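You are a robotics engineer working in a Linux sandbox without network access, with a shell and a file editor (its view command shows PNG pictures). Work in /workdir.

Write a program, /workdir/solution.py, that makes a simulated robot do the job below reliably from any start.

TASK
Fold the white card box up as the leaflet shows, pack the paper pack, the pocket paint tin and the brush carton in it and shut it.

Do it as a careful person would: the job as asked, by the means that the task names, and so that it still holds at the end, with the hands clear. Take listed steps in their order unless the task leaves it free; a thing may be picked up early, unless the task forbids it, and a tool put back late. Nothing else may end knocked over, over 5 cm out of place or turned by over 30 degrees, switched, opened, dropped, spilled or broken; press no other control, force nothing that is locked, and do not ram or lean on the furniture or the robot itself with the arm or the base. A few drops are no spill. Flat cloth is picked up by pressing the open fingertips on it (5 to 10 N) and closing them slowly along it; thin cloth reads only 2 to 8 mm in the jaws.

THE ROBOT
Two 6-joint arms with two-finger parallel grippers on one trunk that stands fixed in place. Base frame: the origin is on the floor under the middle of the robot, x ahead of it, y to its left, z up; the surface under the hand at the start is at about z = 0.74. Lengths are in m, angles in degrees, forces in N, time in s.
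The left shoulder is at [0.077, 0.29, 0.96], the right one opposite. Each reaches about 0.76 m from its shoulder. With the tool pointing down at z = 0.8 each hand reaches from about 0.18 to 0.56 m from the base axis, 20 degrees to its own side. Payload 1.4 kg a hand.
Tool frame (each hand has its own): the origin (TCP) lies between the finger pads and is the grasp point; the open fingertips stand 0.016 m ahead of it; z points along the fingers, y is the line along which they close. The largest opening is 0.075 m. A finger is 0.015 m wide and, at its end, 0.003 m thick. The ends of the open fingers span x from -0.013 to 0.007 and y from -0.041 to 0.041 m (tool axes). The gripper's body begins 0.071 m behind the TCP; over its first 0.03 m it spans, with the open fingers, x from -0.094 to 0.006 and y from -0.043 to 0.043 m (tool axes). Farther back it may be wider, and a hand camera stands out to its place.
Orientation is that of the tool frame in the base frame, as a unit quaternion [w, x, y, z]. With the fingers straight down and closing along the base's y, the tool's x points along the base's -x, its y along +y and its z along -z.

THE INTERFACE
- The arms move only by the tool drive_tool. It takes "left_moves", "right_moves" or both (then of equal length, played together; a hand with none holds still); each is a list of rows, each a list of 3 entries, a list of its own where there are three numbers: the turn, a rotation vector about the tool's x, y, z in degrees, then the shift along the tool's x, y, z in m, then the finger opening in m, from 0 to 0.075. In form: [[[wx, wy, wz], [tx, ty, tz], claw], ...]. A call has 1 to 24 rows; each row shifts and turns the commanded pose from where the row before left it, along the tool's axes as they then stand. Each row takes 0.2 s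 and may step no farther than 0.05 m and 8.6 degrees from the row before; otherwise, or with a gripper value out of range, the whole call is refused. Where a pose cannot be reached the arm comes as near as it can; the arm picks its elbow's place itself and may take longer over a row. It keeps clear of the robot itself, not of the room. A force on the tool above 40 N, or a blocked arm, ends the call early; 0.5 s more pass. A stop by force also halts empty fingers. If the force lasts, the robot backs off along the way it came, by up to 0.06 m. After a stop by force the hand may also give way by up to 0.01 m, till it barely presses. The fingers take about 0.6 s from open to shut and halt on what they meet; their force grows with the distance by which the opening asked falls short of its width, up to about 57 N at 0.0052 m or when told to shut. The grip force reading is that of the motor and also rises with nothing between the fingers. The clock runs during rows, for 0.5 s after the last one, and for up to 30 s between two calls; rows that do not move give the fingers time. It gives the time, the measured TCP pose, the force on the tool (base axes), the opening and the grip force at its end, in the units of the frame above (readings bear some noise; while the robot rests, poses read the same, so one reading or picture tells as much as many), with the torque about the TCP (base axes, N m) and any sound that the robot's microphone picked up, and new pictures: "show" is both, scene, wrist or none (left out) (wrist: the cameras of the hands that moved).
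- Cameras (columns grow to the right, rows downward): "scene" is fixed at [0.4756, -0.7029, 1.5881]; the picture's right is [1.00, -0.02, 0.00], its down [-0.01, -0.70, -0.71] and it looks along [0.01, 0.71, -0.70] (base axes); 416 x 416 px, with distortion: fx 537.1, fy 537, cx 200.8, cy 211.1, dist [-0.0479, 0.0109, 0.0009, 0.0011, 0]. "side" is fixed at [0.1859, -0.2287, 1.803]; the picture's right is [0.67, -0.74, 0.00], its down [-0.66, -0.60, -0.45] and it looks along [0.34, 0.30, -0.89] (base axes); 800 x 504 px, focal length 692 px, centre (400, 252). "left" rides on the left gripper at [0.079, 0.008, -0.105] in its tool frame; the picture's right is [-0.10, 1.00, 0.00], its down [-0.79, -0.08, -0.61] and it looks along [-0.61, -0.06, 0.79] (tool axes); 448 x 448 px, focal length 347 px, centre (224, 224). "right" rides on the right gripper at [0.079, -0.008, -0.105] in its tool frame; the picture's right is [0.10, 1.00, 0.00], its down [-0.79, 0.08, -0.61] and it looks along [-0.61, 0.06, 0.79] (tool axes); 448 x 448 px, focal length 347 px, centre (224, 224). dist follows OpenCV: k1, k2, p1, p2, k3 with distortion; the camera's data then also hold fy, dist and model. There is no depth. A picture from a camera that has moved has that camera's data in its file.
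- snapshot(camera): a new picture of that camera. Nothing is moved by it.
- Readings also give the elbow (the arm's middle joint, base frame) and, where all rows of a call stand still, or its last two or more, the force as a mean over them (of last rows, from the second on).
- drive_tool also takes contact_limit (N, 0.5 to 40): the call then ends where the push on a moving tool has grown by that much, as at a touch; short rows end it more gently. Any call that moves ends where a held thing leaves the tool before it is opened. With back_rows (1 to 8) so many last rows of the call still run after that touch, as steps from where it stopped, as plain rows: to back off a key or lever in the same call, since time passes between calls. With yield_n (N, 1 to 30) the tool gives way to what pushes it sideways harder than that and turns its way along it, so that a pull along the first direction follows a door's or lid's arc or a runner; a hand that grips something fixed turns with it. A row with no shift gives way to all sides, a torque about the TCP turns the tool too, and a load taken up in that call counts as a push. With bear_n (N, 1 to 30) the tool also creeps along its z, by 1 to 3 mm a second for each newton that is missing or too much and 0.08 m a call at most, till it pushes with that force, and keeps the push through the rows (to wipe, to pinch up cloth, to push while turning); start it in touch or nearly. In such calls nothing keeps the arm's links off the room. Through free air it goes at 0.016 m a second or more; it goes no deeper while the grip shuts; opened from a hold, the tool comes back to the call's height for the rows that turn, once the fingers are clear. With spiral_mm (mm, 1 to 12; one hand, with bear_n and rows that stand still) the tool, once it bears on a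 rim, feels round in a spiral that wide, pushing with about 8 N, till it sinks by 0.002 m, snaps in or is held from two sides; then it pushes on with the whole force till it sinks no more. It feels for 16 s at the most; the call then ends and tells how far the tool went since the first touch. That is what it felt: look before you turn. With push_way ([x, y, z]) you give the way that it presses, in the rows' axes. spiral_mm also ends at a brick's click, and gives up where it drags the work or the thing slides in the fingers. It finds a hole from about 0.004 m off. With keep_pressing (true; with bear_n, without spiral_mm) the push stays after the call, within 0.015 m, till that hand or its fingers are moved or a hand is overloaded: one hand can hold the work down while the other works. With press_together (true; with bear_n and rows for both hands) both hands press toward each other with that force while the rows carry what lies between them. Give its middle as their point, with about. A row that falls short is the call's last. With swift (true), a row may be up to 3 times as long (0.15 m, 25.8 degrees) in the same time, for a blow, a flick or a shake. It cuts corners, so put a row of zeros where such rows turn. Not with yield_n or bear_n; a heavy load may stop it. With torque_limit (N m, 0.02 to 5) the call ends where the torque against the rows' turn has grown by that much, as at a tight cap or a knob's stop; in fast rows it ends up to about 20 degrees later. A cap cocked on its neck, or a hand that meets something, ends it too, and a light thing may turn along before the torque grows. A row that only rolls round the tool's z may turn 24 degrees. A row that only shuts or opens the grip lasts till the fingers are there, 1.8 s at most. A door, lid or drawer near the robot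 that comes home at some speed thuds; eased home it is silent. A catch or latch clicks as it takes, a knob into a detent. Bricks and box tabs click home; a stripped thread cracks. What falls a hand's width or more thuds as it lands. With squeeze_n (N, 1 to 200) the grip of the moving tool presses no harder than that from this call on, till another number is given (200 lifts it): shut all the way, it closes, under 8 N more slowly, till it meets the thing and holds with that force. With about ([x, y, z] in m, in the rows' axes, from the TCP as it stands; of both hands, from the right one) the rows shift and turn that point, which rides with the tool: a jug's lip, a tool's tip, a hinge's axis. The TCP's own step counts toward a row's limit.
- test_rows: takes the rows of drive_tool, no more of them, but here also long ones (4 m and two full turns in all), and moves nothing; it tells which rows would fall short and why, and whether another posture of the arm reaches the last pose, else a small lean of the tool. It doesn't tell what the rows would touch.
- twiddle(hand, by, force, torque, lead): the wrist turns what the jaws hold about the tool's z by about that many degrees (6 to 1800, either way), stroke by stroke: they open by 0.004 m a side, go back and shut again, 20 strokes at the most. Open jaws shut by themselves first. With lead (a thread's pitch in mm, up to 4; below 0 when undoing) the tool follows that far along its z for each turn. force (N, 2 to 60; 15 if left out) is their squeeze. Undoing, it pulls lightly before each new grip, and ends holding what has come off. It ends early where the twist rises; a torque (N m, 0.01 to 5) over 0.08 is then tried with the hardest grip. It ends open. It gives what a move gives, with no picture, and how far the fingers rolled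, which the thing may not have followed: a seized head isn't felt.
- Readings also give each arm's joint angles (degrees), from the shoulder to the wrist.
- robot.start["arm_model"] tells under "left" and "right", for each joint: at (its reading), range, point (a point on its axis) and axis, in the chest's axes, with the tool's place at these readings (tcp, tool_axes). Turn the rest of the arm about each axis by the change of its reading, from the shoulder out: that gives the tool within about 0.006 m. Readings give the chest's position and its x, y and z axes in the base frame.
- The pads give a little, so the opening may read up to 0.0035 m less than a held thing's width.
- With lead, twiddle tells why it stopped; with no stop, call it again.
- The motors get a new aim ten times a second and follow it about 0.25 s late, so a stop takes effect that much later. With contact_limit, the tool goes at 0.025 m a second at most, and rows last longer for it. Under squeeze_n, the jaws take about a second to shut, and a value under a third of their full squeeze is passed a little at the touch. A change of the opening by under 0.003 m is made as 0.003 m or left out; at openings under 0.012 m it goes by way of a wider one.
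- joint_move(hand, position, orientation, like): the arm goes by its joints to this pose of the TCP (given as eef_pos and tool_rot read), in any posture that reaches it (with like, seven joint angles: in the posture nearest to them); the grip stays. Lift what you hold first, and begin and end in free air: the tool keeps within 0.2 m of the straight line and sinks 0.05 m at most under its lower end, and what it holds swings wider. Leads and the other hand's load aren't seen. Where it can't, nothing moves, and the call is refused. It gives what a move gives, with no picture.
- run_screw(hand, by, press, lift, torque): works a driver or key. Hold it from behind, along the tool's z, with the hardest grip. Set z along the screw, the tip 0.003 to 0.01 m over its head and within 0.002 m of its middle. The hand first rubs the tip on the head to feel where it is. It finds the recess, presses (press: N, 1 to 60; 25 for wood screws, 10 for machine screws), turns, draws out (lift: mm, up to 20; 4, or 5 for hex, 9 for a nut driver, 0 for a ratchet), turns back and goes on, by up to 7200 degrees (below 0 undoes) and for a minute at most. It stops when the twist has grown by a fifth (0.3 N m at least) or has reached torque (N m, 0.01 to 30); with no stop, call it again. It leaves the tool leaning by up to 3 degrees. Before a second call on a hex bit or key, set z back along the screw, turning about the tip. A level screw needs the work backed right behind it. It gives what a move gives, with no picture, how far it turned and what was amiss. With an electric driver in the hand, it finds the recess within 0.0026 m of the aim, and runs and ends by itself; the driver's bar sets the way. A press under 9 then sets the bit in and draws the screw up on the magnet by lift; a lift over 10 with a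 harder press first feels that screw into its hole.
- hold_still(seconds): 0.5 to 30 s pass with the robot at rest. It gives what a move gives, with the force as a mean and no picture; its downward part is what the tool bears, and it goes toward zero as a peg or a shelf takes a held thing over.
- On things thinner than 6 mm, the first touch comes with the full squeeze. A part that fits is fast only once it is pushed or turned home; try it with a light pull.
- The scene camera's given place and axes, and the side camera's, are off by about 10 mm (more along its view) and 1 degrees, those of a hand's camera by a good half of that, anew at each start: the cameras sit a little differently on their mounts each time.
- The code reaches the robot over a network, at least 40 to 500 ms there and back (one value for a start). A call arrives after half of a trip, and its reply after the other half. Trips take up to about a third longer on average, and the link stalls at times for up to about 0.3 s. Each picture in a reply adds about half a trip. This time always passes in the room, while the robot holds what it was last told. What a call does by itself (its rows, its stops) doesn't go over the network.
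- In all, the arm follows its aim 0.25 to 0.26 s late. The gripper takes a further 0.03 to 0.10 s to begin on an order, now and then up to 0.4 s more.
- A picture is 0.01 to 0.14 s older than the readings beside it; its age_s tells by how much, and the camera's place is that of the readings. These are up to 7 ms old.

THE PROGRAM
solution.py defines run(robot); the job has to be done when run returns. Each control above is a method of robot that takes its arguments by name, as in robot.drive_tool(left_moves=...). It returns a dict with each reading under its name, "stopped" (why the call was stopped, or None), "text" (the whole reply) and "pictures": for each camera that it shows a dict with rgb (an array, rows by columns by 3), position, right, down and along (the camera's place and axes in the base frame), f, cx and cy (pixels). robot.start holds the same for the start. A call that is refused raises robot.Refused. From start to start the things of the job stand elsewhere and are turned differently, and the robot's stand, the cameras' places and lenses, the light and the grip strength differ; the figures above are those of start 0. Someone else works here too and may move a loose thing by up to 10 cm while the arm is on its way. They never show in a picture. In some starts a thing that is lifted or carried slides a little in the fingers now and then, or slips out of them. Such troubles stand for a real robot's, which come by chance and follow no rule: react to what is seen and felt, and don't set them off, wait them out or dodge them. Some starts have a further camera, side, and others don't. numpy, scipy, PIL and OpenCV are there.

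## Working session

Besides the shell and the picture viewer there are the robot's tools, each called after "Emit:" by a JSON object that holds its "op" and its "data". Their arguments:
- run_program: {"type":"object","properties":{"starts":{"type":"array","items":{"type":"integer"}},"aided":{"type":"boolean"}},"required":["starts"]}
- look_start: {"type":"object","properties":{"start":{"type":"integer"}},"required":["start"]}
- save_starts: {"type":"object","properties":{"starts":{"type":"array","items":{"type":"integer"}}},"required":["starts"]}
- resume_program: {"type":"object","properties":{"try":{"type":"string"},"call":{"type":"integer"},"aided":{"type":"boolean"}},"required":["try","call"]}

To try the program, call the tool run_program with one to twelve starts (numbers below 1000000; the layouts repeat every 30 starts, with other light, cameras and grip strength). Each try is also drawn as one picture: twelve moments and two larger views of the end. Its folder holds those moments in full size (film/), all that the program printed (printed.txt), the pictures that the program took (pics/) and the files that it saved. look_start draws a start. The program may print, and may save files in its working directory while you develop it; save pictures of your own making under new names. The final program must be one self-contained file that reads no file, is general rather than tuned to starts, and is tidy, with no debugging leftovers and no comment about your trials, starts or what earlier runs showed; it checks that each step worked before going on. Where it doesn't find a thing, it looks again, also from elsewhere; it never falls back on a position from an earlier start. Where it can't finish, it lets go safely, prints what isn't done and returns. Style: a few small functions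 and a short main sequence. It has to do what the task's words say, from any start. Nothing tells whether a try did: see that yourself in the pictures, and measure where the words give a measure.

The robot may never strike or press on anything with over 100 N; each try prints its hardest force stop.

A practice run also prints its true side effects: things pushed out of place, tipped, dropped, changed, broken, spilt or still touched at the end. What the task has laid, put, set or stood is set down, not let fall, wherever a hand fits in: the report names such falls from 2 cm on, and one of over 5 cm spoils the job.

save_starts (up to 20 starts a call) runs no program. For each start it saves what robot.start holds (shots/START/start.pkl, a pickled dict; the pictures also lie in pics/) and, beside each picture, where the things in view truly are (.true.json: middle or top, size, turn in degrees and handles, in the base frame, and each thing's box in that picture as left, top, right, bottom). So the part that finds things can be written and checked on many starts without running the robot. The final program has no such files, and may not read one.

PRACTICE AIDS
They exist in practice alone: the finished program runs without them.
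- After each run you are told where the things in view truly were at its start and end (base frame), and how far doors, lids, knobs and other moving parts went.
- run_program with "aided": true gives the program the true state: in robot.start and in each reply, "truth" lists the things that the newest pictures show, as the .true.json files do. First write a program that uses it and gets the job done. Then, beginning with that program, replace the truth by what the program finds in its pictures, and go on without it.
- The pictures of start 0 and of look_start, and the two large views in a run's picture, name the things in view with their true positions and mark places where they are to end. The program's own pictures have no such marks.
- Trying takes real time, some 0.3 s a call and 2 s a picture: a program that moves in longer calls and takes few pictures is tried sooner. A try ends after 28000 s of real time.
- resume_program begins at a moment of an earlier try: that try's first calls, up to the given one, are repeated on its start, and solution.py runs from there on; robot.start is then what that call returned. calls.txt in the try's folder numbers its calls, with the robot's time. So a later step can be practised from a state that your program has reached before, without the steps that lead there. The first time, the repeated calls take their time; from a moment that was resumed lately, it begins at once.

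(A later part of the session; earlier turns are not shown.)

```bash
cd /workdir && ls && wc -l c_*.py dev.py && cat dev.py && cat c_main.py
```

```text
__pycache__
apex.py
armfit.py
c_arm.py
c_box.py
c_fold.py
c_item.py
c_job.py
c_lid.py
c_main.py
c_roll.py
c_see.py
dev.py
fits.pkl
flat.py
lay.pkl
lib.py
mont.py
old
pics
refine.py
runs
s_main.py
shots
solution.py
start0
t2.py
t_ang.py
t_c.py
t_crop.py
t_dry.py
t_find.py
t_fric.py
t_guard.py
t_hand.py
t_hold.py
t_ik.py
t_item.py
t_lay.py
t_lid.py
t_one.py
t_plan.py
t_plan2.py
t_plan3.py
t_plan4.py
t_reach.py
t_reloc.py
t_scan.py
t_top.py
v
x_hull.py
  324 c_arm.py
  145 c_box.py
  324 c_fold.py
  192 c_item.py
  101 c_job.py
  155 c_lid.py
   62 c_main.py
   96 c_roll.py
  371 c_see.py
   77 dev.py
 1847 total
"""Development hooks; every line that mentions dev is stripped from the final program."""
import pickle, os, sys, time, numpy as np, cv2
np.set_printoptions(precision=3,suppress=True,linewidth=200)
SHORT={'left side':'L','right side':'R','left back ear':'LB','right back ear':'RB','left front ear':'LF','right front ear':'RF','back wall':'back','front wall':'front','wall top':'top','inner wall':'inner','lid':'lid','lid flap':'flap','left lid wing':'LW','right lid wing':'RW','pocket paint tin':'paint tin'}
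KEY={'left side':'L','right side':'R','left back ear':'LB','right back ear':'RB','left front ear':'LF','right front ear':'RF','left wing':'LW','right wing':'RW'}
RESUME=None;UNTIL=None;NOSIDE=False;note='';T0=time.time()
START=int(os.getcwd().split('start')[-1]) if 'start' in os.getcwd() else -1
class Link:
    def __init__(s,robot,n=0):
        s.r=robot;s.start=robot.start;s.Refused=robot.Refused;s.n=n;s.truth={};s.seen={};s.note(robot.start)
        if NOSIDE: s.start['pictures'].pop('side',None)
        if START>=0: sys.stdout=open('log.txt','w',buffering=1)
    def note(s,r):
        for t in r.get('truth') or []:
            k=t['name'].replace('white card box ','');k=SHORT.get(k,k);s.truth[k]=t;s.seen[k]=s.n
    def __getattr__(s,name):
        def call(**kw):
            s.n+=1;r=getattr(s.r,name)(**kw);s.note(r)
            if r['stopped']: print('  STOP',s.n,r['stopped'][:110])
            for l in r['text'].split('\n'):
                if any(w in l for w in('short','sound','heard','click','thud','out of reach')): print('  !',s.n,l[:200])
            return r
        return call
    def angles(s):
        old=s.__dict__.setdefault('old',{});new={k:t['now'] for k,t in s.truth.items() if 'now' in t and abs(t['now']-old.get(k,0))>2.5};old.update(new)
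        return ' '.join('%s=%.0f'%x for x in new.items())
def say(*a): print('  ',*a)
def draw(w,p):
    px,n,free,_,_=w.linearise(p,w.state);im=p.rgb[...,::-1].copy()
    for u,k,f in zip(px,n,free):
        cv2.line(im,tuple(np.rint(u*16).astype(int)),tuple(np.rint((u+2*k)*16).astype(int)),(0,0,255) if f else (255,0,0),1,cv2.LINE_AA,4)
    return im
def save(bot):
    w=bot.world
    pickle.dump(([a.__dict__ for a in bot.arms],{k:v for k,v in bot.__dict__.items() if k not in('link','left','right','arms','reply','world','items')},[i.__dict__ for i in bot.items],bot.link.truth,w.state,w.cover),open(f'state_{bot.link.n}.pkl','wb'));print('saved at',bot.link.n)
def restore(bot,run,n):
    A,extra,I,truth,x,P=pickle.load(open(f'/workdir/runs/{run}/state_{n}.pkl','rb'))
    for a,d in zip(bot.arms,A): a.__dict__.update(d)
    for a,d in zip(bot.items,I): a.centre,a.yaw=d['centre'],d['yaw']
    bot.__dict__.update(extra);bot.world.cover=P;bot.world.publish(x)
    bot.link.n=n;bot.link.seen={**{k:0 for k in truth},**{k:n for k in bot.link.truth}};bot.link.truth={**truth,**bot.link.truth};bot.link.angles()
def resume(bot,steps):
    names=[s[0] for s in steps]
    if UNTIL: steps=steps[:[UNTIL in n for n in names].index(True)+1]+[('stop',lambda bot:None)]
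    if RESUME:
        restore(bot,*RESUME);steps=steps[names.index(bot.stage):]
    return steps
def stage(bot,name):
    bot.stage=name;print('==',name,'t=%.0f real=%.0f'%(bot.reply.get('time',0),time.time()-T0),end=' ');save(bot)
def felt(a):
    G=a.give(a.q)[:,:3];e=getattr(a,'sent',a.q)-a.q;W=1/np.array([0.35,1.25,0.8,0.55,0.7,0.6])
    return np.linalg.lstsq(G*W[:,None],e*W,rcond=None)[0]
def error(bot):
    c=bot.box.centre;x=bot.link.truth.get('white card box')
    return '' if not x else '| %.0f %.0f %.0f t%s'%(1000*(x['centre'][0]-c[0]),1000*(x['centre'][1]-c[1]),(x['yaw']-bot.box.yaw+180)%360-180,x['tilt'])
def status(bot,t='',arms=None):
    L=bot.link;c,B=bot.box.centre,bot.box.axes
    i=lambda v:','.join('%.0f'%k for k in v)
    f=lambda a:'%s(%s)F(%s)g%.0f'%(a.name[0],i(1000*B.T@(a.pose[0]-c)),i(B.T@felt(a)),1000*a.width)
    print(L.n,t,*[f(a) for a in arms or []],L.angles(),error(bot))
def true_angle(bot,n): return bot.link.truth.get(KEY.get(n,n),{}).get('now',np.nan)
def leaned(bot,a,c):
    z=a.pose[1][:,2];return np.degrees(np.arctan2(z@c.out,-z[2]))
def prised(bot,arm,crease):
    print('  prise',note,'lean %.0f g%.0f/%.0f gf%.0f'%(leaned(bot,arm,crease),1000*arm.width,1000*arm.opening,arm.grip),[true_angle(bot,n) for n in crease.creases],'guess %.0f'%bot.box[crease.name])
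def check(bot,pictures,names,shares):
    from c_box import NAMES
    w=bot.world
    print(bot.link.n,'see',*['%s %.0f/%.0f'%(KEY.get(n,n),bot.box[n],true_angle(bot,n)) for n in names],'at %.0f %.0f %.0f'%tuple(w.state[w.PLACE]),np.round(shares,1) if min(shares)<0.6 else '',error(bot))
    for p in pictures: cv2.imwrite('see_%03d_%s.jpg'%(bot.link.n,p.name),draw(w,p))
    pickle.dump((pictures,w.state,w.cover,names,[true_angle(bot,n) for n in NAMES]),open('see_%03d.pkl'%bot.link.n,'wb'))
def item(bot,it,found):
    t=bot.link.truth.get(it.name)
    print(bot.link.n,it.name,'found' if found else 'NOT FOUND','%.0f %.0f %.0f misfit %.0f'%(*1000*it.centre[:2],it.yaw,1000*it.misfit),'' if not t else '| %.0f %.0f %.0f z%.0f t%s'%(*1000*(t['centre']-it.centre)[:2],(t['yaw']-it.yaw+90)%180-90,1000*t['centre'][2]-740,t['tilt']))
def lid_state(bot):
    L=bot.link
    if 'white card box' in L.truth: print('     ',*['%s%s %.0f'%(k,'' if L.seen[k]>=L.n-1 else '?',L.truth[k]['now']) for k in('back','lid','flap','LW','RW') if k in L.truth])
from c_lid import *

# ---------------------------------------------------------------- the job


def begin(bot):
    """Find the blank, and choose where on the table to work on it."""
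    bot.stand_clear()
    pictures = [bot.picture(name) for name in bot.fixed]
    if not bot.world.find_blank(pictures):
        raise Failed("the blank is not to be seen")
    bot.calibrate(bot.left, bot.box.at(0, 30))
    for picture in pictures:
        picture.calibrate(bot.world.state[World.PARTS[picture.name]])
    bot.place = np.array([np.clip(1000 * table_edge(pictures) + 82, 400, 425), 200, -1])
    dev.say('edge', table_edge(pictures), bot.place)


def clear_table(bot):
    set_box(bot, [bot.place[0], np.clip(1000 * bot.box.centre[1] + 30, bot.place[1], 290), 0], (20, 40, 6))
    bot.park(bot.left)
    bot.calibrate(bot.right, bot.box.at(0, -130))
    make_room(bot)


def fold_front(bot):
    roll_front(bot)
    seat_front(bot)


def attempt(bot, step, *arguments):
    """Do a step, starting it afresh if it fails; False if it cannot be done."""
    for again in range(3):
        try:
            if again and bot.place is not None:
                bot.survey(None)
            if step not in (begin, clear_table):
                set_box(bot, bot.place)
            step(bot, *arguments)
            return True
        except (Failed, bot.link.Refused) as trouble:
            print("Trouble:", trouble)
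            bot.stand_clear()
    return False


def run(robot):
    robot = dev.Link(robot)
    bot = Job(robot)
    steps = [("find the blank", begin), ("make room for folding", clear_table),
             *[(f"fold the {name}", fold_panel, bot.left, name, 78, 145) for name in ("right side", "left side")],
             *[(f"fold the {name} ear", fold_ear, f"{name} ear", angle)
               for name, angle in (("left back", 92), ("right back", 92), ("right front", 86), ("left front", 86))],
             ("crease the inner wall", fold_inner), ("roll in the front wall", fold_front), ("fold the wings and flap", fold_lid),
             *[(f"pack the {item.name}", pack, item) for item in bot.items], ("shut the box", shut)]
    steps = dev.resume(bot, steps)
    for done, (_, *step) in enumerate(steps):
        dev.stage(bot, _)
        if not attempt(bot, *step):
            print("Not done:", ", ".join(name for name, *_ in steps[done:]))
            return
    print("The box is folded, packed and shut.")
```

```bash
cd /workdir && cat c_arm.py c_box.py
```

```text
import contextlib
import itertools
import re

import cv2
import numpy as np
from scipy.ndimage import map_coordinates
from scipy.spatial.transform import Rotation

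import dev
TABLE = 0.74
OPEN = 0.075
TIP = np.array([0.002, 0.0, 0.016])      # middle of the fingertips in the tool frame
UP = np.array([0.0, 0.0, 1.0])
FREE = np.zeros(6)                       # force and torque of a hand that pushes on nothing


class Failed(Exception):
    """A step could not be completed."""


# ---------------------------------------------------------------- geometry

def unit(v):
    v = np.asarray(v, float)
    return v / np.linalg.norm(v)


def turn(rotvec):
    return cv2.Rodrigues(np.asarray(rotvec, float))[0]


def rotvec(R):
    return Rotation.from_matrix(R).as_rotvec()


def about(axis, degrees):
    return turn(unit(axis) * np.radians(degrees))


def yaw(degrees):
    return about(UP, degrees)


def sideways(degrees):
    return np.array([np.cos(np.radians(degrees)), np.sin(np.radians(degrees))])


def squared(R):
    u, _, vt = np.linalg.svd(np.asarray(R, float))
    return u @ vt


def wrap(degrees):
    return (degrees + 180.0) % 360.0 - 180.0


def cross(a, b):
    return a[..., [1, 2, 0]] * b[..., [2, 0, 1]] - a[..., [2, 0, 1]] * b[..., [1, 2, 0]]


def wrench(force, lever=(0, 0, 0)):
    return np.r_[force, np.cross(lever, force)]


def tool(blade, lean=0.0, toward=0.0):
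    """Fingers down with their slanted edge toward azimuth blade, tips then leaned toward an azimuth."""
    a = np.radians(toward)
    return about([np.sin(a), -np.cos(a), 0], lean) @ yaw(blade) @ np.diag([-1.0, 1.0, -1.0])


# ---------------------------------------------------------------- arms

class Arm:
    """Kinematics of one arm, with the errors of its joint readings and its friction."""

    JOINTS = [0, 1, 3, 4, 5, 6]
    LAG = np.array([0.33, 0.45, 0.8, 0.55, 0.65, 0.58])       # deg by which a moving joint trails
    DRAG = 0.085                                              # more of that at the shoulder, per N m
    STIFFNESS = np.array([80, 80, 80, 10, 10, 10.0])          # N m per rad
    # joint zeros and their drift with posture (deg), sag (deg per N m), camera turn (deg) and shift (mm)
    SPREAD = np.array([1.2, 1.5, 1.5, 2.0, 2.0, 1.5, 0.12, 0.12, 0.15, 0.25, 0.25, 0.25,
                       0.12, 0.2, 0.5, 0.6, 0.6, 0.6, 4.5, 4.5, 4.5])

    def __init__(self, start, name):
        model, chest = start["arm_model"][name], np.array(start["chest position"])
        self.name = name
        self.zero = np.array(model["at"])[self.JOINTS]
        self.low, self.high = np.array(model["range"])[self.JOINTS].T
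        self.low[2] = 22.0                   # a stretched elbow moves in jerks
        self.points = np.array(model["point"])[self.JOINTS] + chest
        self.axes = np.array([unit(model["axis"][j]) for j in self.JOINTS])
        self.home = squared(np.array(model["tool_axes"]).T)
        self.home_tip = np.array(model["tcp"]) + chest + self.home @ TIP
        self.error = np.zeros(len(self.SPREAD))
        self.q = self.zero.copy()
        self.read(start)
        self.command = self.forward(self.q)[:2]
        self.aim = self.q.copy()
        self.heading = np.zeros(6)
        self.opening = min(self.width, OPEN)
        self.push = FREE

    def forward(self, q):
        R, t, points, axes = np.eye(3), np.zeros(3), [], []
        for point, axis, angle in zip(self.points, self.axes, np.radians(q - self.zero)):
            points.append(R @ point + t)
            axes.append(R @ axis)
            step = turn(axis * angle)
            t, R = R @ (point - step @ point) + t, R @ step
        return R @ self.home_tip + t, R @ self.home, np.array(points), np.array(axes)

    def inverse(self, tip, R, q, lever=0.2):
        """Joint angles for a fingertip pose, and by how much they miss it; a turn counts as at this lever."""
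        for _ in range(50):
            p, S, points, axes = self.forward(q)
            miss = np.r_[tip - p, lever * rotvec(R @ S.T)]
            if np.abs(miss).max() < 2e-5:
                break
            J = np.r_[cross(axes, p - points).T, lever * axes.T]
            for _ in range(3):
                step = np.degrees(np.linalg.solve(J.T @ J + 2e-5 * np.eye(6), J.T @ miss))
                stuck = ((q <= self.low) & (step < 0)) | ((q >= self.high) & (step > 0))
                if not stuck.any():
                    break
                J = J * ~stuck
            moved = np.clip(q + step * min(1.0, 25 / (np.abs(step).max() + 1e-9)), self.low, self.high)
            if np.abs(moved - q).max() < 1e-3:
                break
            q = moved
        return q, np.linalg.norm(miss)

    def load(self, q):
        """Gravity torque on the shoulder, elbow and wrist."""
        _, R, points, axes = self.forward(q)
        masses = [(1.2, (points[1] + points[2]) / 2), (0.9, (points[2] + points[3]) / 2),
                  (0.45, points[4]), (1.0, points[5] + 0.05 * R[:, 2])]
        return np.array([sum(axes[j] @ cross(c - points[j], -9.8 * m * UP) for m, c in masses[j - 1:])
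                         for j in (1, 2, 3)])

    def bend(self, load, error=None):
        """True minus read joint angles."""
        error = self.error if error is None else error
        return error[:6] + error[6:12] + np.r_[0, error[12:15] * load, 0, 0]

    def true_pose(self, q):
        return self.forward(q + self.bend(self.load(q)))[:2]

    def limbs(self):
        """Balls (x, y, z, radius) that cover the arm."""
        tip, R, points, _ = self.forward(self.q + self.bend(self.load(self.q)))
        hand = [tip + R @ p for p in ([0, 0, -0.13], [0.08, 0, -0.12], [-0.065, 0, -0.1], [0, 0, -0.015])]
        rods = [(points[1], points[2], 0.05), (points[2], points[3], 0.05), (points[3], points[4], 0.055),
                (points[4], hand[0], 0.05), (hand[0], hand[1], 0.035), (hand[0], hand[2], 0.05),
                (hand[2], hand[3], 0.012 + self.width / 2)]
        return np.array([[*p, radius] for a, b, radius in rods for p in np.linspace(a, b, 6)])

    def solve(self, tip, R, near, lever=0.2):
        q, miss = self.inverse(tip, R, near + self.error[:6], lever)
        return q - self.bend(self.load(q)), miss

    def posture(self, tip, R):
        """Joint angles for a fingertip pose, found afresh, or None if it is out of reach."""
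        out = tip - 0.2 * R[:, 2] - self.points[0]
        seed = np.array([np.degrees(np.arctan2(out[1], out[0])) * self.axes[0, 2], 45, 90, 45, 90, 0.0])
        S = self.forward(seed)[1]
        seed[5] = np.clip(np.degrees(rotvec(S.T @ R) @ S.T @ self.forward(seed)[3][5]), -110, 110)
        q, miss = self.solve(tip, R, seed)
        return q if miss < 0.0005 and np.all((q > self.low + 2) & (q < self.high - 2)) else None

    def read(self, reply):
        angles = np.array(reply[self.name + "_joint angles"])[self.JOINTS]
        R = self.forward(angles)[1]
        self.q = self.inverse(np.array(reply[self.name + "_eef_pos"]) + R @ TIP, R, angles)[0]
        self.width = reply[self.name + "_grip_width"]
        self.grip = reply[self.name + "_grip_force"]

    @property
    def pose(self):
        return self.true_pose(self.q)

    @property
    def goal(self):
        return self.true_pose(self.aim)

    def track(self, waypoints, step, swing):
        """Joint angles, openings and pushes along straight lines through (tip, orientation, opening, push)."""
        (p, R), opening, push, q, out = self.goal, self.opening, self.push, self.aim, []
        for waypoint in waypoints:
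            p1, R1, opening, push1 = (old if new is None else new for old, new in
                                      zip((p, R, opening, push), (*waypoint, None, None, None, None)))
            twist = rotvec(R.T @ R1)
            degrees = np.degrees(np.linalg.norm(twist)) + np.linalg.norm(self.give(q) @ (push1 - push))
            count = max(1, int(np.ceil(max(np.linalg.norm(p1 - p) / step, degrees / swing) - 1e-3)))
            for share in np.arange(1, count + 1) / count:
                pose = p + (p1 - p) * share, R @ turn(twist * share)
                q, miss = self.solve(*pose, q)
                if miss > 0.001:
                    q, miss = self.solve(*pose, q, 0.02)
                    dev.say('at limit', self.name, np.round(q), round(miss, 4))
                    if miss > 0.008:
                        raise Failed(f"the {self.name} hand does not reach there")
                out.append((q, opening, push + (push1 - push) * share))
            p, R, push = p1, R1, np.array(push1, float)
        return out

    def give(self, q):
        """Degrees that each joint gives per unit of force and torque that the fingertips exert."""
        tip, _, points, axes = self.forward(q)
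        return np.degrees(np.c_[cross(axes, tip - points), axes] / self.STIFFNESS[:, None])

    def compliance(self):
        """Metres that the fingertips give per newton."""
        tip, _, points, axes = self.forward(self.q)
        levers = cross(axes, tip - points)
        return levers.T @ (levers / self.STIFFNESS[:, None])

    def row(self, q, opening, push):
        """The next row toward joint angles q; each joint is led by its friction lag and by what it gives."""
        self.heading = np.where(np.abs(q - self.aim) > 0.04, np.sign(q - self.aim), self.heading)
        lag = self.LAG + [0, self.DRAG * abs(self.load(q)[0]), 0, 0, 0, 0]
        self.sent = np.clip(q + lag * self.heading + self.give(q) @ push, self.low + 0.3, self.high - 0.3)
        p1, R1 = self.forward(self.sent)[:2]
        p, R = self.command
        twist, shift = np.degrees(rotvec(R.T @ R1)), R.T @ (p1 - R1 @ TIP - p + R @ TIP)
        twist *= min(1.0, 8.5 / (np.linalg.norm(twist) + 1e-9))
        shift *= min(1.0, 0.049 / (np.linalg.norm(shift) + 1e-9))
        R1 = R @ turn(np.radians(twist))
        self.command = (p - R @ TIP + R @ shift + R1 @ TIP, R1)
        self.aim, self.opening, self.push = q, float(np.clip(opening, 0.0, OPEN)), push
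        return [twist.tolist(), shift.tolist(), self.opening]


def eased(q0, track):
    """The track with its last rows slowed down, so that the arm does not overshoot."""
    q1 = track[-1][0]
    q0 = track[-2][0] if len(track) > 1 else q0
    size = np.abs(q1 - q0).max()
    shares = [0.6, 0.9] if size > 2.0 else [0.75] if size > 0.8 else []
    return track[:-1] + [(q0 + share * (q1 - q0), *track[-1][1:]) for share in shares] + track[-1:]


class Robot:
    """Both arms, moved by the true poses of their fingertips."""

    def __init__(self, link):
        self.link = link
        self.left, self.right = Arm(link.start, "left"), Arm(link.start, "right")
        self.arms = (self.left, self.right)
        self.reply, self.clicks = link.start, 0

    def take(self, reply):
        self.reply = reply
        self.clicks += "".join(re.findall(r"heard:.*", reply["text"])).count("click")
        for arm in self.arms:
            arm.read(reply)

    def play(self, tracks, holding=False, **options):
        """Send the tracks; False if the robot stopped or held an arm back. Card may slip out unless holding."""
        first, count = 0, max(map(len, tracks.values()))
        while first < count:
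            last = min(first + 24, count)
            rows = {arm.name + "_moves": [arm.row(*track[min(k, len(track) - 1)]) for k in range(first, last)]
                    for arm, track in tracks.items()}
            self.take(self.link.drive_tool(**rows, **options))
            stop, first = self.reply["stopped"] or "", last
            if not stop and "out of reach" not in self.reply["text"]:
                continue
            for arm in self.arms if stop else tracks:
                arm.command, arm.heading = arm.forward(arm.q)[:2], np.zeros(6)
            pressing = {arm: [(arm.aim, arm.opening, arm.push)] * 3 for arm in self.arms
                        if arm not in tracks and arm.push.any()}
            if "left the tool" in stop and not holding:
                done = last - len(next(iter(rows.values()))) + int(re.search(r"row (\d+)", stop)[1])
                rest = {arm: [track[min(done, len(track)) - 1]] * 2 + track[done:] for arm, track in tracks.items()}
                return self.play({**rest, **pressing}, **options)
            for arm in tracks:
                arm.aim, arm.push = arm.q, FREE
            if stop and pressing:
                self.play(pressing)
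            return False
        return True

    def follow(self, paths, step=0.03, swing=6.0, **options):
        return self.play({arm: eased(arm.aim, arm.track(path, step, swing)) for arm, path in paths.items()}, **options)

    def move(self, arm, tip=None, R=None, opening=None, push=None, **options):
        return self.follow({arm: [(tip, R, opening, push)]}, **options)

    def guide(self, arm, path, spare=(3, 8), near=0.003, tries=3):
        """Follow a path pose by pose, adding some force (across, upright) while the fingertips lag behind."""
        extra, limit = np.zeros(3), np.array(spare)[[0, 0, 1]]
        for tip, R, opening, push in path:
            for _ in range(tries):
                if not self.move(arm, tip, R, opening, push + wrench(extra), step=0.008, swing=4):
                    return False
                miss = tip - arm.pose[0]
                extra = np.clip(extra + 0.6 * np.linalg.solve(arm.compliance(), miss), -limit, limit)
                if np.linalg.norm(miss) < near:
                    break
            dev.status(self, 'miss %.0f %.0f' % (1000 * miss[1], 1000 * miss[2]), [arm])
        return np.linalg.norm(miss) < 2 * near

    def retreat(self, arm, path):
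        """Follow a path out of contact, going on with its last pose if the robot stops."""
        for _ in range(4):
            if self.follow({arm: path}, squeeze_n=200):
                return
            path = [(arm.goal[0] + 0.015 * UP, None, path[0][2]), path[-1]]
        raise Failed(f"the {arm.name} hand does not come free")

    def swing(self, arm, q, opening=None):
        """Go straight through the joint angles, in free air."""
        path = np.linspace(arm.aim, q, 12)
        poses = [arm.forward(step)[:2] for step in path]
        count = 1 + int(11 * max(max(np.linalg.norm(b[0] - a[0]) / 0.04, np.linalg.norm(rotvec(a[1].T @ b[1])) / 0.125)
                                 for a, b in zip(poses, poses[1:])))
        opening = arm.opening if opening is None else opening
        steps = np.linspace(arm.aim, q, count + 1)[1:]
        if not self.play({arm: eased(arm.aim, [(step, opening, FREE) for step in steps])}):
            return False
        miss = np.clip(arm.pose[0] - arm.goal[0], -0.004, 0.004)
        arm.command = arm.command[0] + 0.25 * miss, arm.command[1]
        return True
from c_arm import *

# ---------------------------------------------------------------- the box

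CARD = 0.0028


def mirrored(corners):
    return [(-x, y) for x, y in corners[::-1]]


def whole(half):
    return half + mirrored(half)


def pair(name, parent, pivot, axis, corners):
    """A panel on the right of the blank and its twin on the left."""
    twin = parent.replace("right", "left")
    return {"right " + name: (parent, pivot, axis, corners),
            "left " + name: (twin, (-pivot[0], pivot[1]), (axis[0], -axis[1]), mirrored(corners))}


# Panels of the flat blank in mm, x across and y toward the lid: parent, point and axis of the crease, corners.
PANELS = {
    "base": (None, (0, 0), (1, 0), whole([(86.5, -76.5), (86.5, 76.5)])),
    **pair("side", "base", (86.5, 0), (0, -1), [(86.5, -73.2), (136.2, -73.2), (136.2, 73.2), (86.5, 73.2)]),
    **pair("front ear", "right side", (112, -73.2), (-1, 0),
           [(89.5, -132.1), (124.1, -132.1), (134.3, -112), (134.3, -73.2), (89.5, -73.2)]),
    **pair("back ear", "right side", (112, 73.2), (1, 0),
           [(89.3, 73.2), (134.2, 73.2), (134.2, 111.4), (124.1, 131.4), (89.3, 131.4)]),
    "front": ("base", (0, -76.5), (-1, 0), whole([(87.5, -126.6), (87.3, -76.5)])),
    "top": ("front", (0, -126.6), (-1, 0), whole([(83.4, -133.5), (83.4, -126.6)])),
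    "inner": ("top", (0, -133.5), (-1, 0),
              whole([(31, -180.2), (32, -183.2), (62, -183.2), (63, -180.2), (80.6, -180.2), (83.3, -133.5)])),
    "back": ("base", (0, 76.5), (1, 0), whole([(86.2, 76.5), (86.2, 126.5)])),
    "lid": ("back", (0, 126.5), (1, 0), whole([(82.1, 126.5), (82.1, 269.6)])),
    **pair("wing", "lid", (82.1, 198), (0, -1), [(82.1, 132.7), (90.5, 136.2), (99.2, 141.8), (108.7, 153.2),
                                                  (116.6, 166.6), (123, 180.1), (122.7, 246.9), (82.1, 263.1)]),
    "flap": ("lid", (0, 269.6), (1, 0), whole([(76.3, 269.6), (64.3, 311)])),
}
SLOT = [(29, -71.2), (29, -66.9), (65, -66.9), (65, -71.2)]
NAMES = list(PANELS)


class Blank:
    """The shape of the blank: a map of its panels and points along their edges."""

    SCALE, MARGIN = 2000, 0.33

    def __init__(self):
        size = int(2 * self.MARGIN * self.SCALE)
        self.map = np.full((size, size), -1, np.int16)
        outlines = [(k, PANELS[name][3]) for k, name in enumerate(NAMES)] + [(0, SLOT), (0, mirrored(SLOT))]
        for n, (k, corners) in enumerate(outlines):
            cv2.fillPoly(self.map, [self.cell(np.array(corners) / 1000)], k if n < len(NAMES) else -1)
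        points, normals, owners = [], [], []
        for k, corners in outlines:
            for a, b in zip(np.array(corners), np.roll(corners, -1, axis=0)):
                length = np.linalg.norm(b - a)
                count = int(length / 4.2)
                for along in 1.5 + (np.arange(count) + 0.5) / max(count, 1) * (length - 3):
                    points.append([*(a + (b - a) * along / length) / 1000, 0])
                    normals.append([(b - a)[1] / length, (a - b)[0] / length, 0])
                    owners.append(k)
        self.points, self.normals, self.owners = np.array(points), np.array(normals), np.array(owners)
        beyond = self.panel_at(self.points + 0.0012 * self.normals)
        self.crease = np.where(beyond < 0, -1, np.maximum(beyond, self.owners))
        self.carries = np.eye(len(NAMES), dtype=bool)
        for k, name in enumerate(NAMES[1:], 1):
            self.carries[:, k] |= self.carries[:, NAMES.index(PANELS[name][0])]

    def cell(self, points):
        return np.clip(np.rint((points[..., :2] + self.MARGIN) * self.SCALE), 0, len(self.map) - 1).astype(np.int32)

    def panel_at(self, points):
        cells = self.cell(points)
        return self.map[cells[..., 1], cells[..., 0]]


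BLANK = Blank()


class Box:
    """The box at a place (x, y in mm, yaw) with its creases at given angles."""

    def __init__(self, place, angles):
        self.centre, self.axes = np.array([place[0] / 1000, place[1] / 1000, TABLE]), yaw(place[2])
        self.yaw, self.angles = place[2], np.array(angles, float)
        turns, shifts = [self.axes], [self.centre + CARD / 2 * UP]
        pivots, hinges = [self.centre], [UP]
        for name, angle in zip(NAMES[1:], self.angles[1:]):
            parent, pivot, axis, _ = PANELS[name]
            R, t = turns[NAMES.index(parent)], shifts[NAMES.index(parent)]
            pivots.append(R @ [pivot[0] / 1000, pivot[1] / 1000, 0] + t)
            hinges.append(R @ [*axis, 0])
            turns.append(R @ about([*axis, 0], angle))
            shifts.append(pivots[-1] - turns[-1] @ [pivot[0] / 1000, pivot[1] / 1000, 0])
        self.turns, self.shifts, self.pivots, self.hinges = map(np.array, (turns, shifts, pivots, hinges))

    def __getitem__(self, name):
        return self.angles[NAMES.index(name)]

    def at(self, x, y, z=0.0):
        """A point given in mm in the box's axes, above the table."""
        return self.centre + self.axes @ [x, y, z] / 1000

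    def local(self, point):
        return 1000 * self.axes.T @ (point - self.centre)

    def surface(self):
        """Points all over the panels."""
        grid = np.stack(np.meshgrid(np.arange(-0.135, 0.14, 0.006), np.arange(-0.183, 0.315, 0.006), [0.0]), axis=-1)
        points = np.r_[grid[BLANK.panel_at(grid) >= 0], BLANK.points]
        owners = np.r_[BLANK.panel_at(points[:-len(BLANK.points)]), BLANK.owners]
        return np.einsum("nij,nj->ni", self.turns[owners], points) + self.shifts[owners]

    def first_hit(self, origin, rays, before=np.inf):
        """The panel that each ray meets first, or -1."""
        local = np.einsum("kji,nj->kni", self.turns, rays)
        start = np.einsum("kji,kj->ki", self.turns, origin - self.shifts)[:, None]
        reach = -start[..., 2] / np.where(np.abs(local[..., 2]) < 1e-9, 1e-9, local[..., 2])
        met = BLANK.panel_at(start + reach[..., None] * local) == np.arange(len(NAMES))[:, None]
        reach = np.where(met & (reach > 0) & (reach < before), reach, np.inf)
        return np.where(np.isfinite(reach.min(0)), reach.argmin(0), -1)

    def edges(self, camera, unsure=()):
        """Edge points that a camera sees: place, direction, panel, and whether the picture darkens beyond them."""
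        use = (BLANK.crease < 0) | (self.angles[BLANK.crease] > 30)
        use &= ~BLANK.carries[[NAMES.index(name) for name in unsure]].any(0)[BLANK.owners]
        face = np.repeat([[1], [-1]], use.sum(), axis=0)
        use = np.tile(np.nonzero(use)[0], 2)
        owners, eye = BLANK.owners[use], camera.position
        R = self.turns[owners]
        rays = np.einsum("nij,nj->ni", R, BLANK.points[use]) + self.shifts[owners] - eye
        outward, normal = np.einsum("nij,nj->ni", R, BLANK.normals[use]), face * R[:, :, 2]
        points, along, depth = eye + rays + normal * CARD / 2, cross(normal, outward), np.linalg.norm(rays, axis=1)
        aside = cross(rays, along)
        aside *= 0.0015 / np.linalg.norm(aside, axis=1, keepdims=True)
        cut = (BLANK.crease[use] < 0) & (-np.sum(outward * rays, axis=1) * CARD * camera.focal[0] > 3 * depth ** 2)
        seen = camera.sees(points)
        cut, plain = seen & cut, seen & ~cut & (np.sum(normal * rays, axis=1) < -0.08 * depth)
        cut[cut] = (self.first_hit(eye, rays[cut], 0.98) < 0) & (self.first_hit(eye, (rays - 2 * aside)[cut]) >= 0)
        plain[plain] = self.first_hit(eye, (rays - 0.002 * outward)[plain]) == owners[plain]
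        seen = cut | plain
        return points[seen], along[seen], owners[seen], cut[seen] | (self.first_hit(eye, (rays + aside)[seen]) < 0)
```

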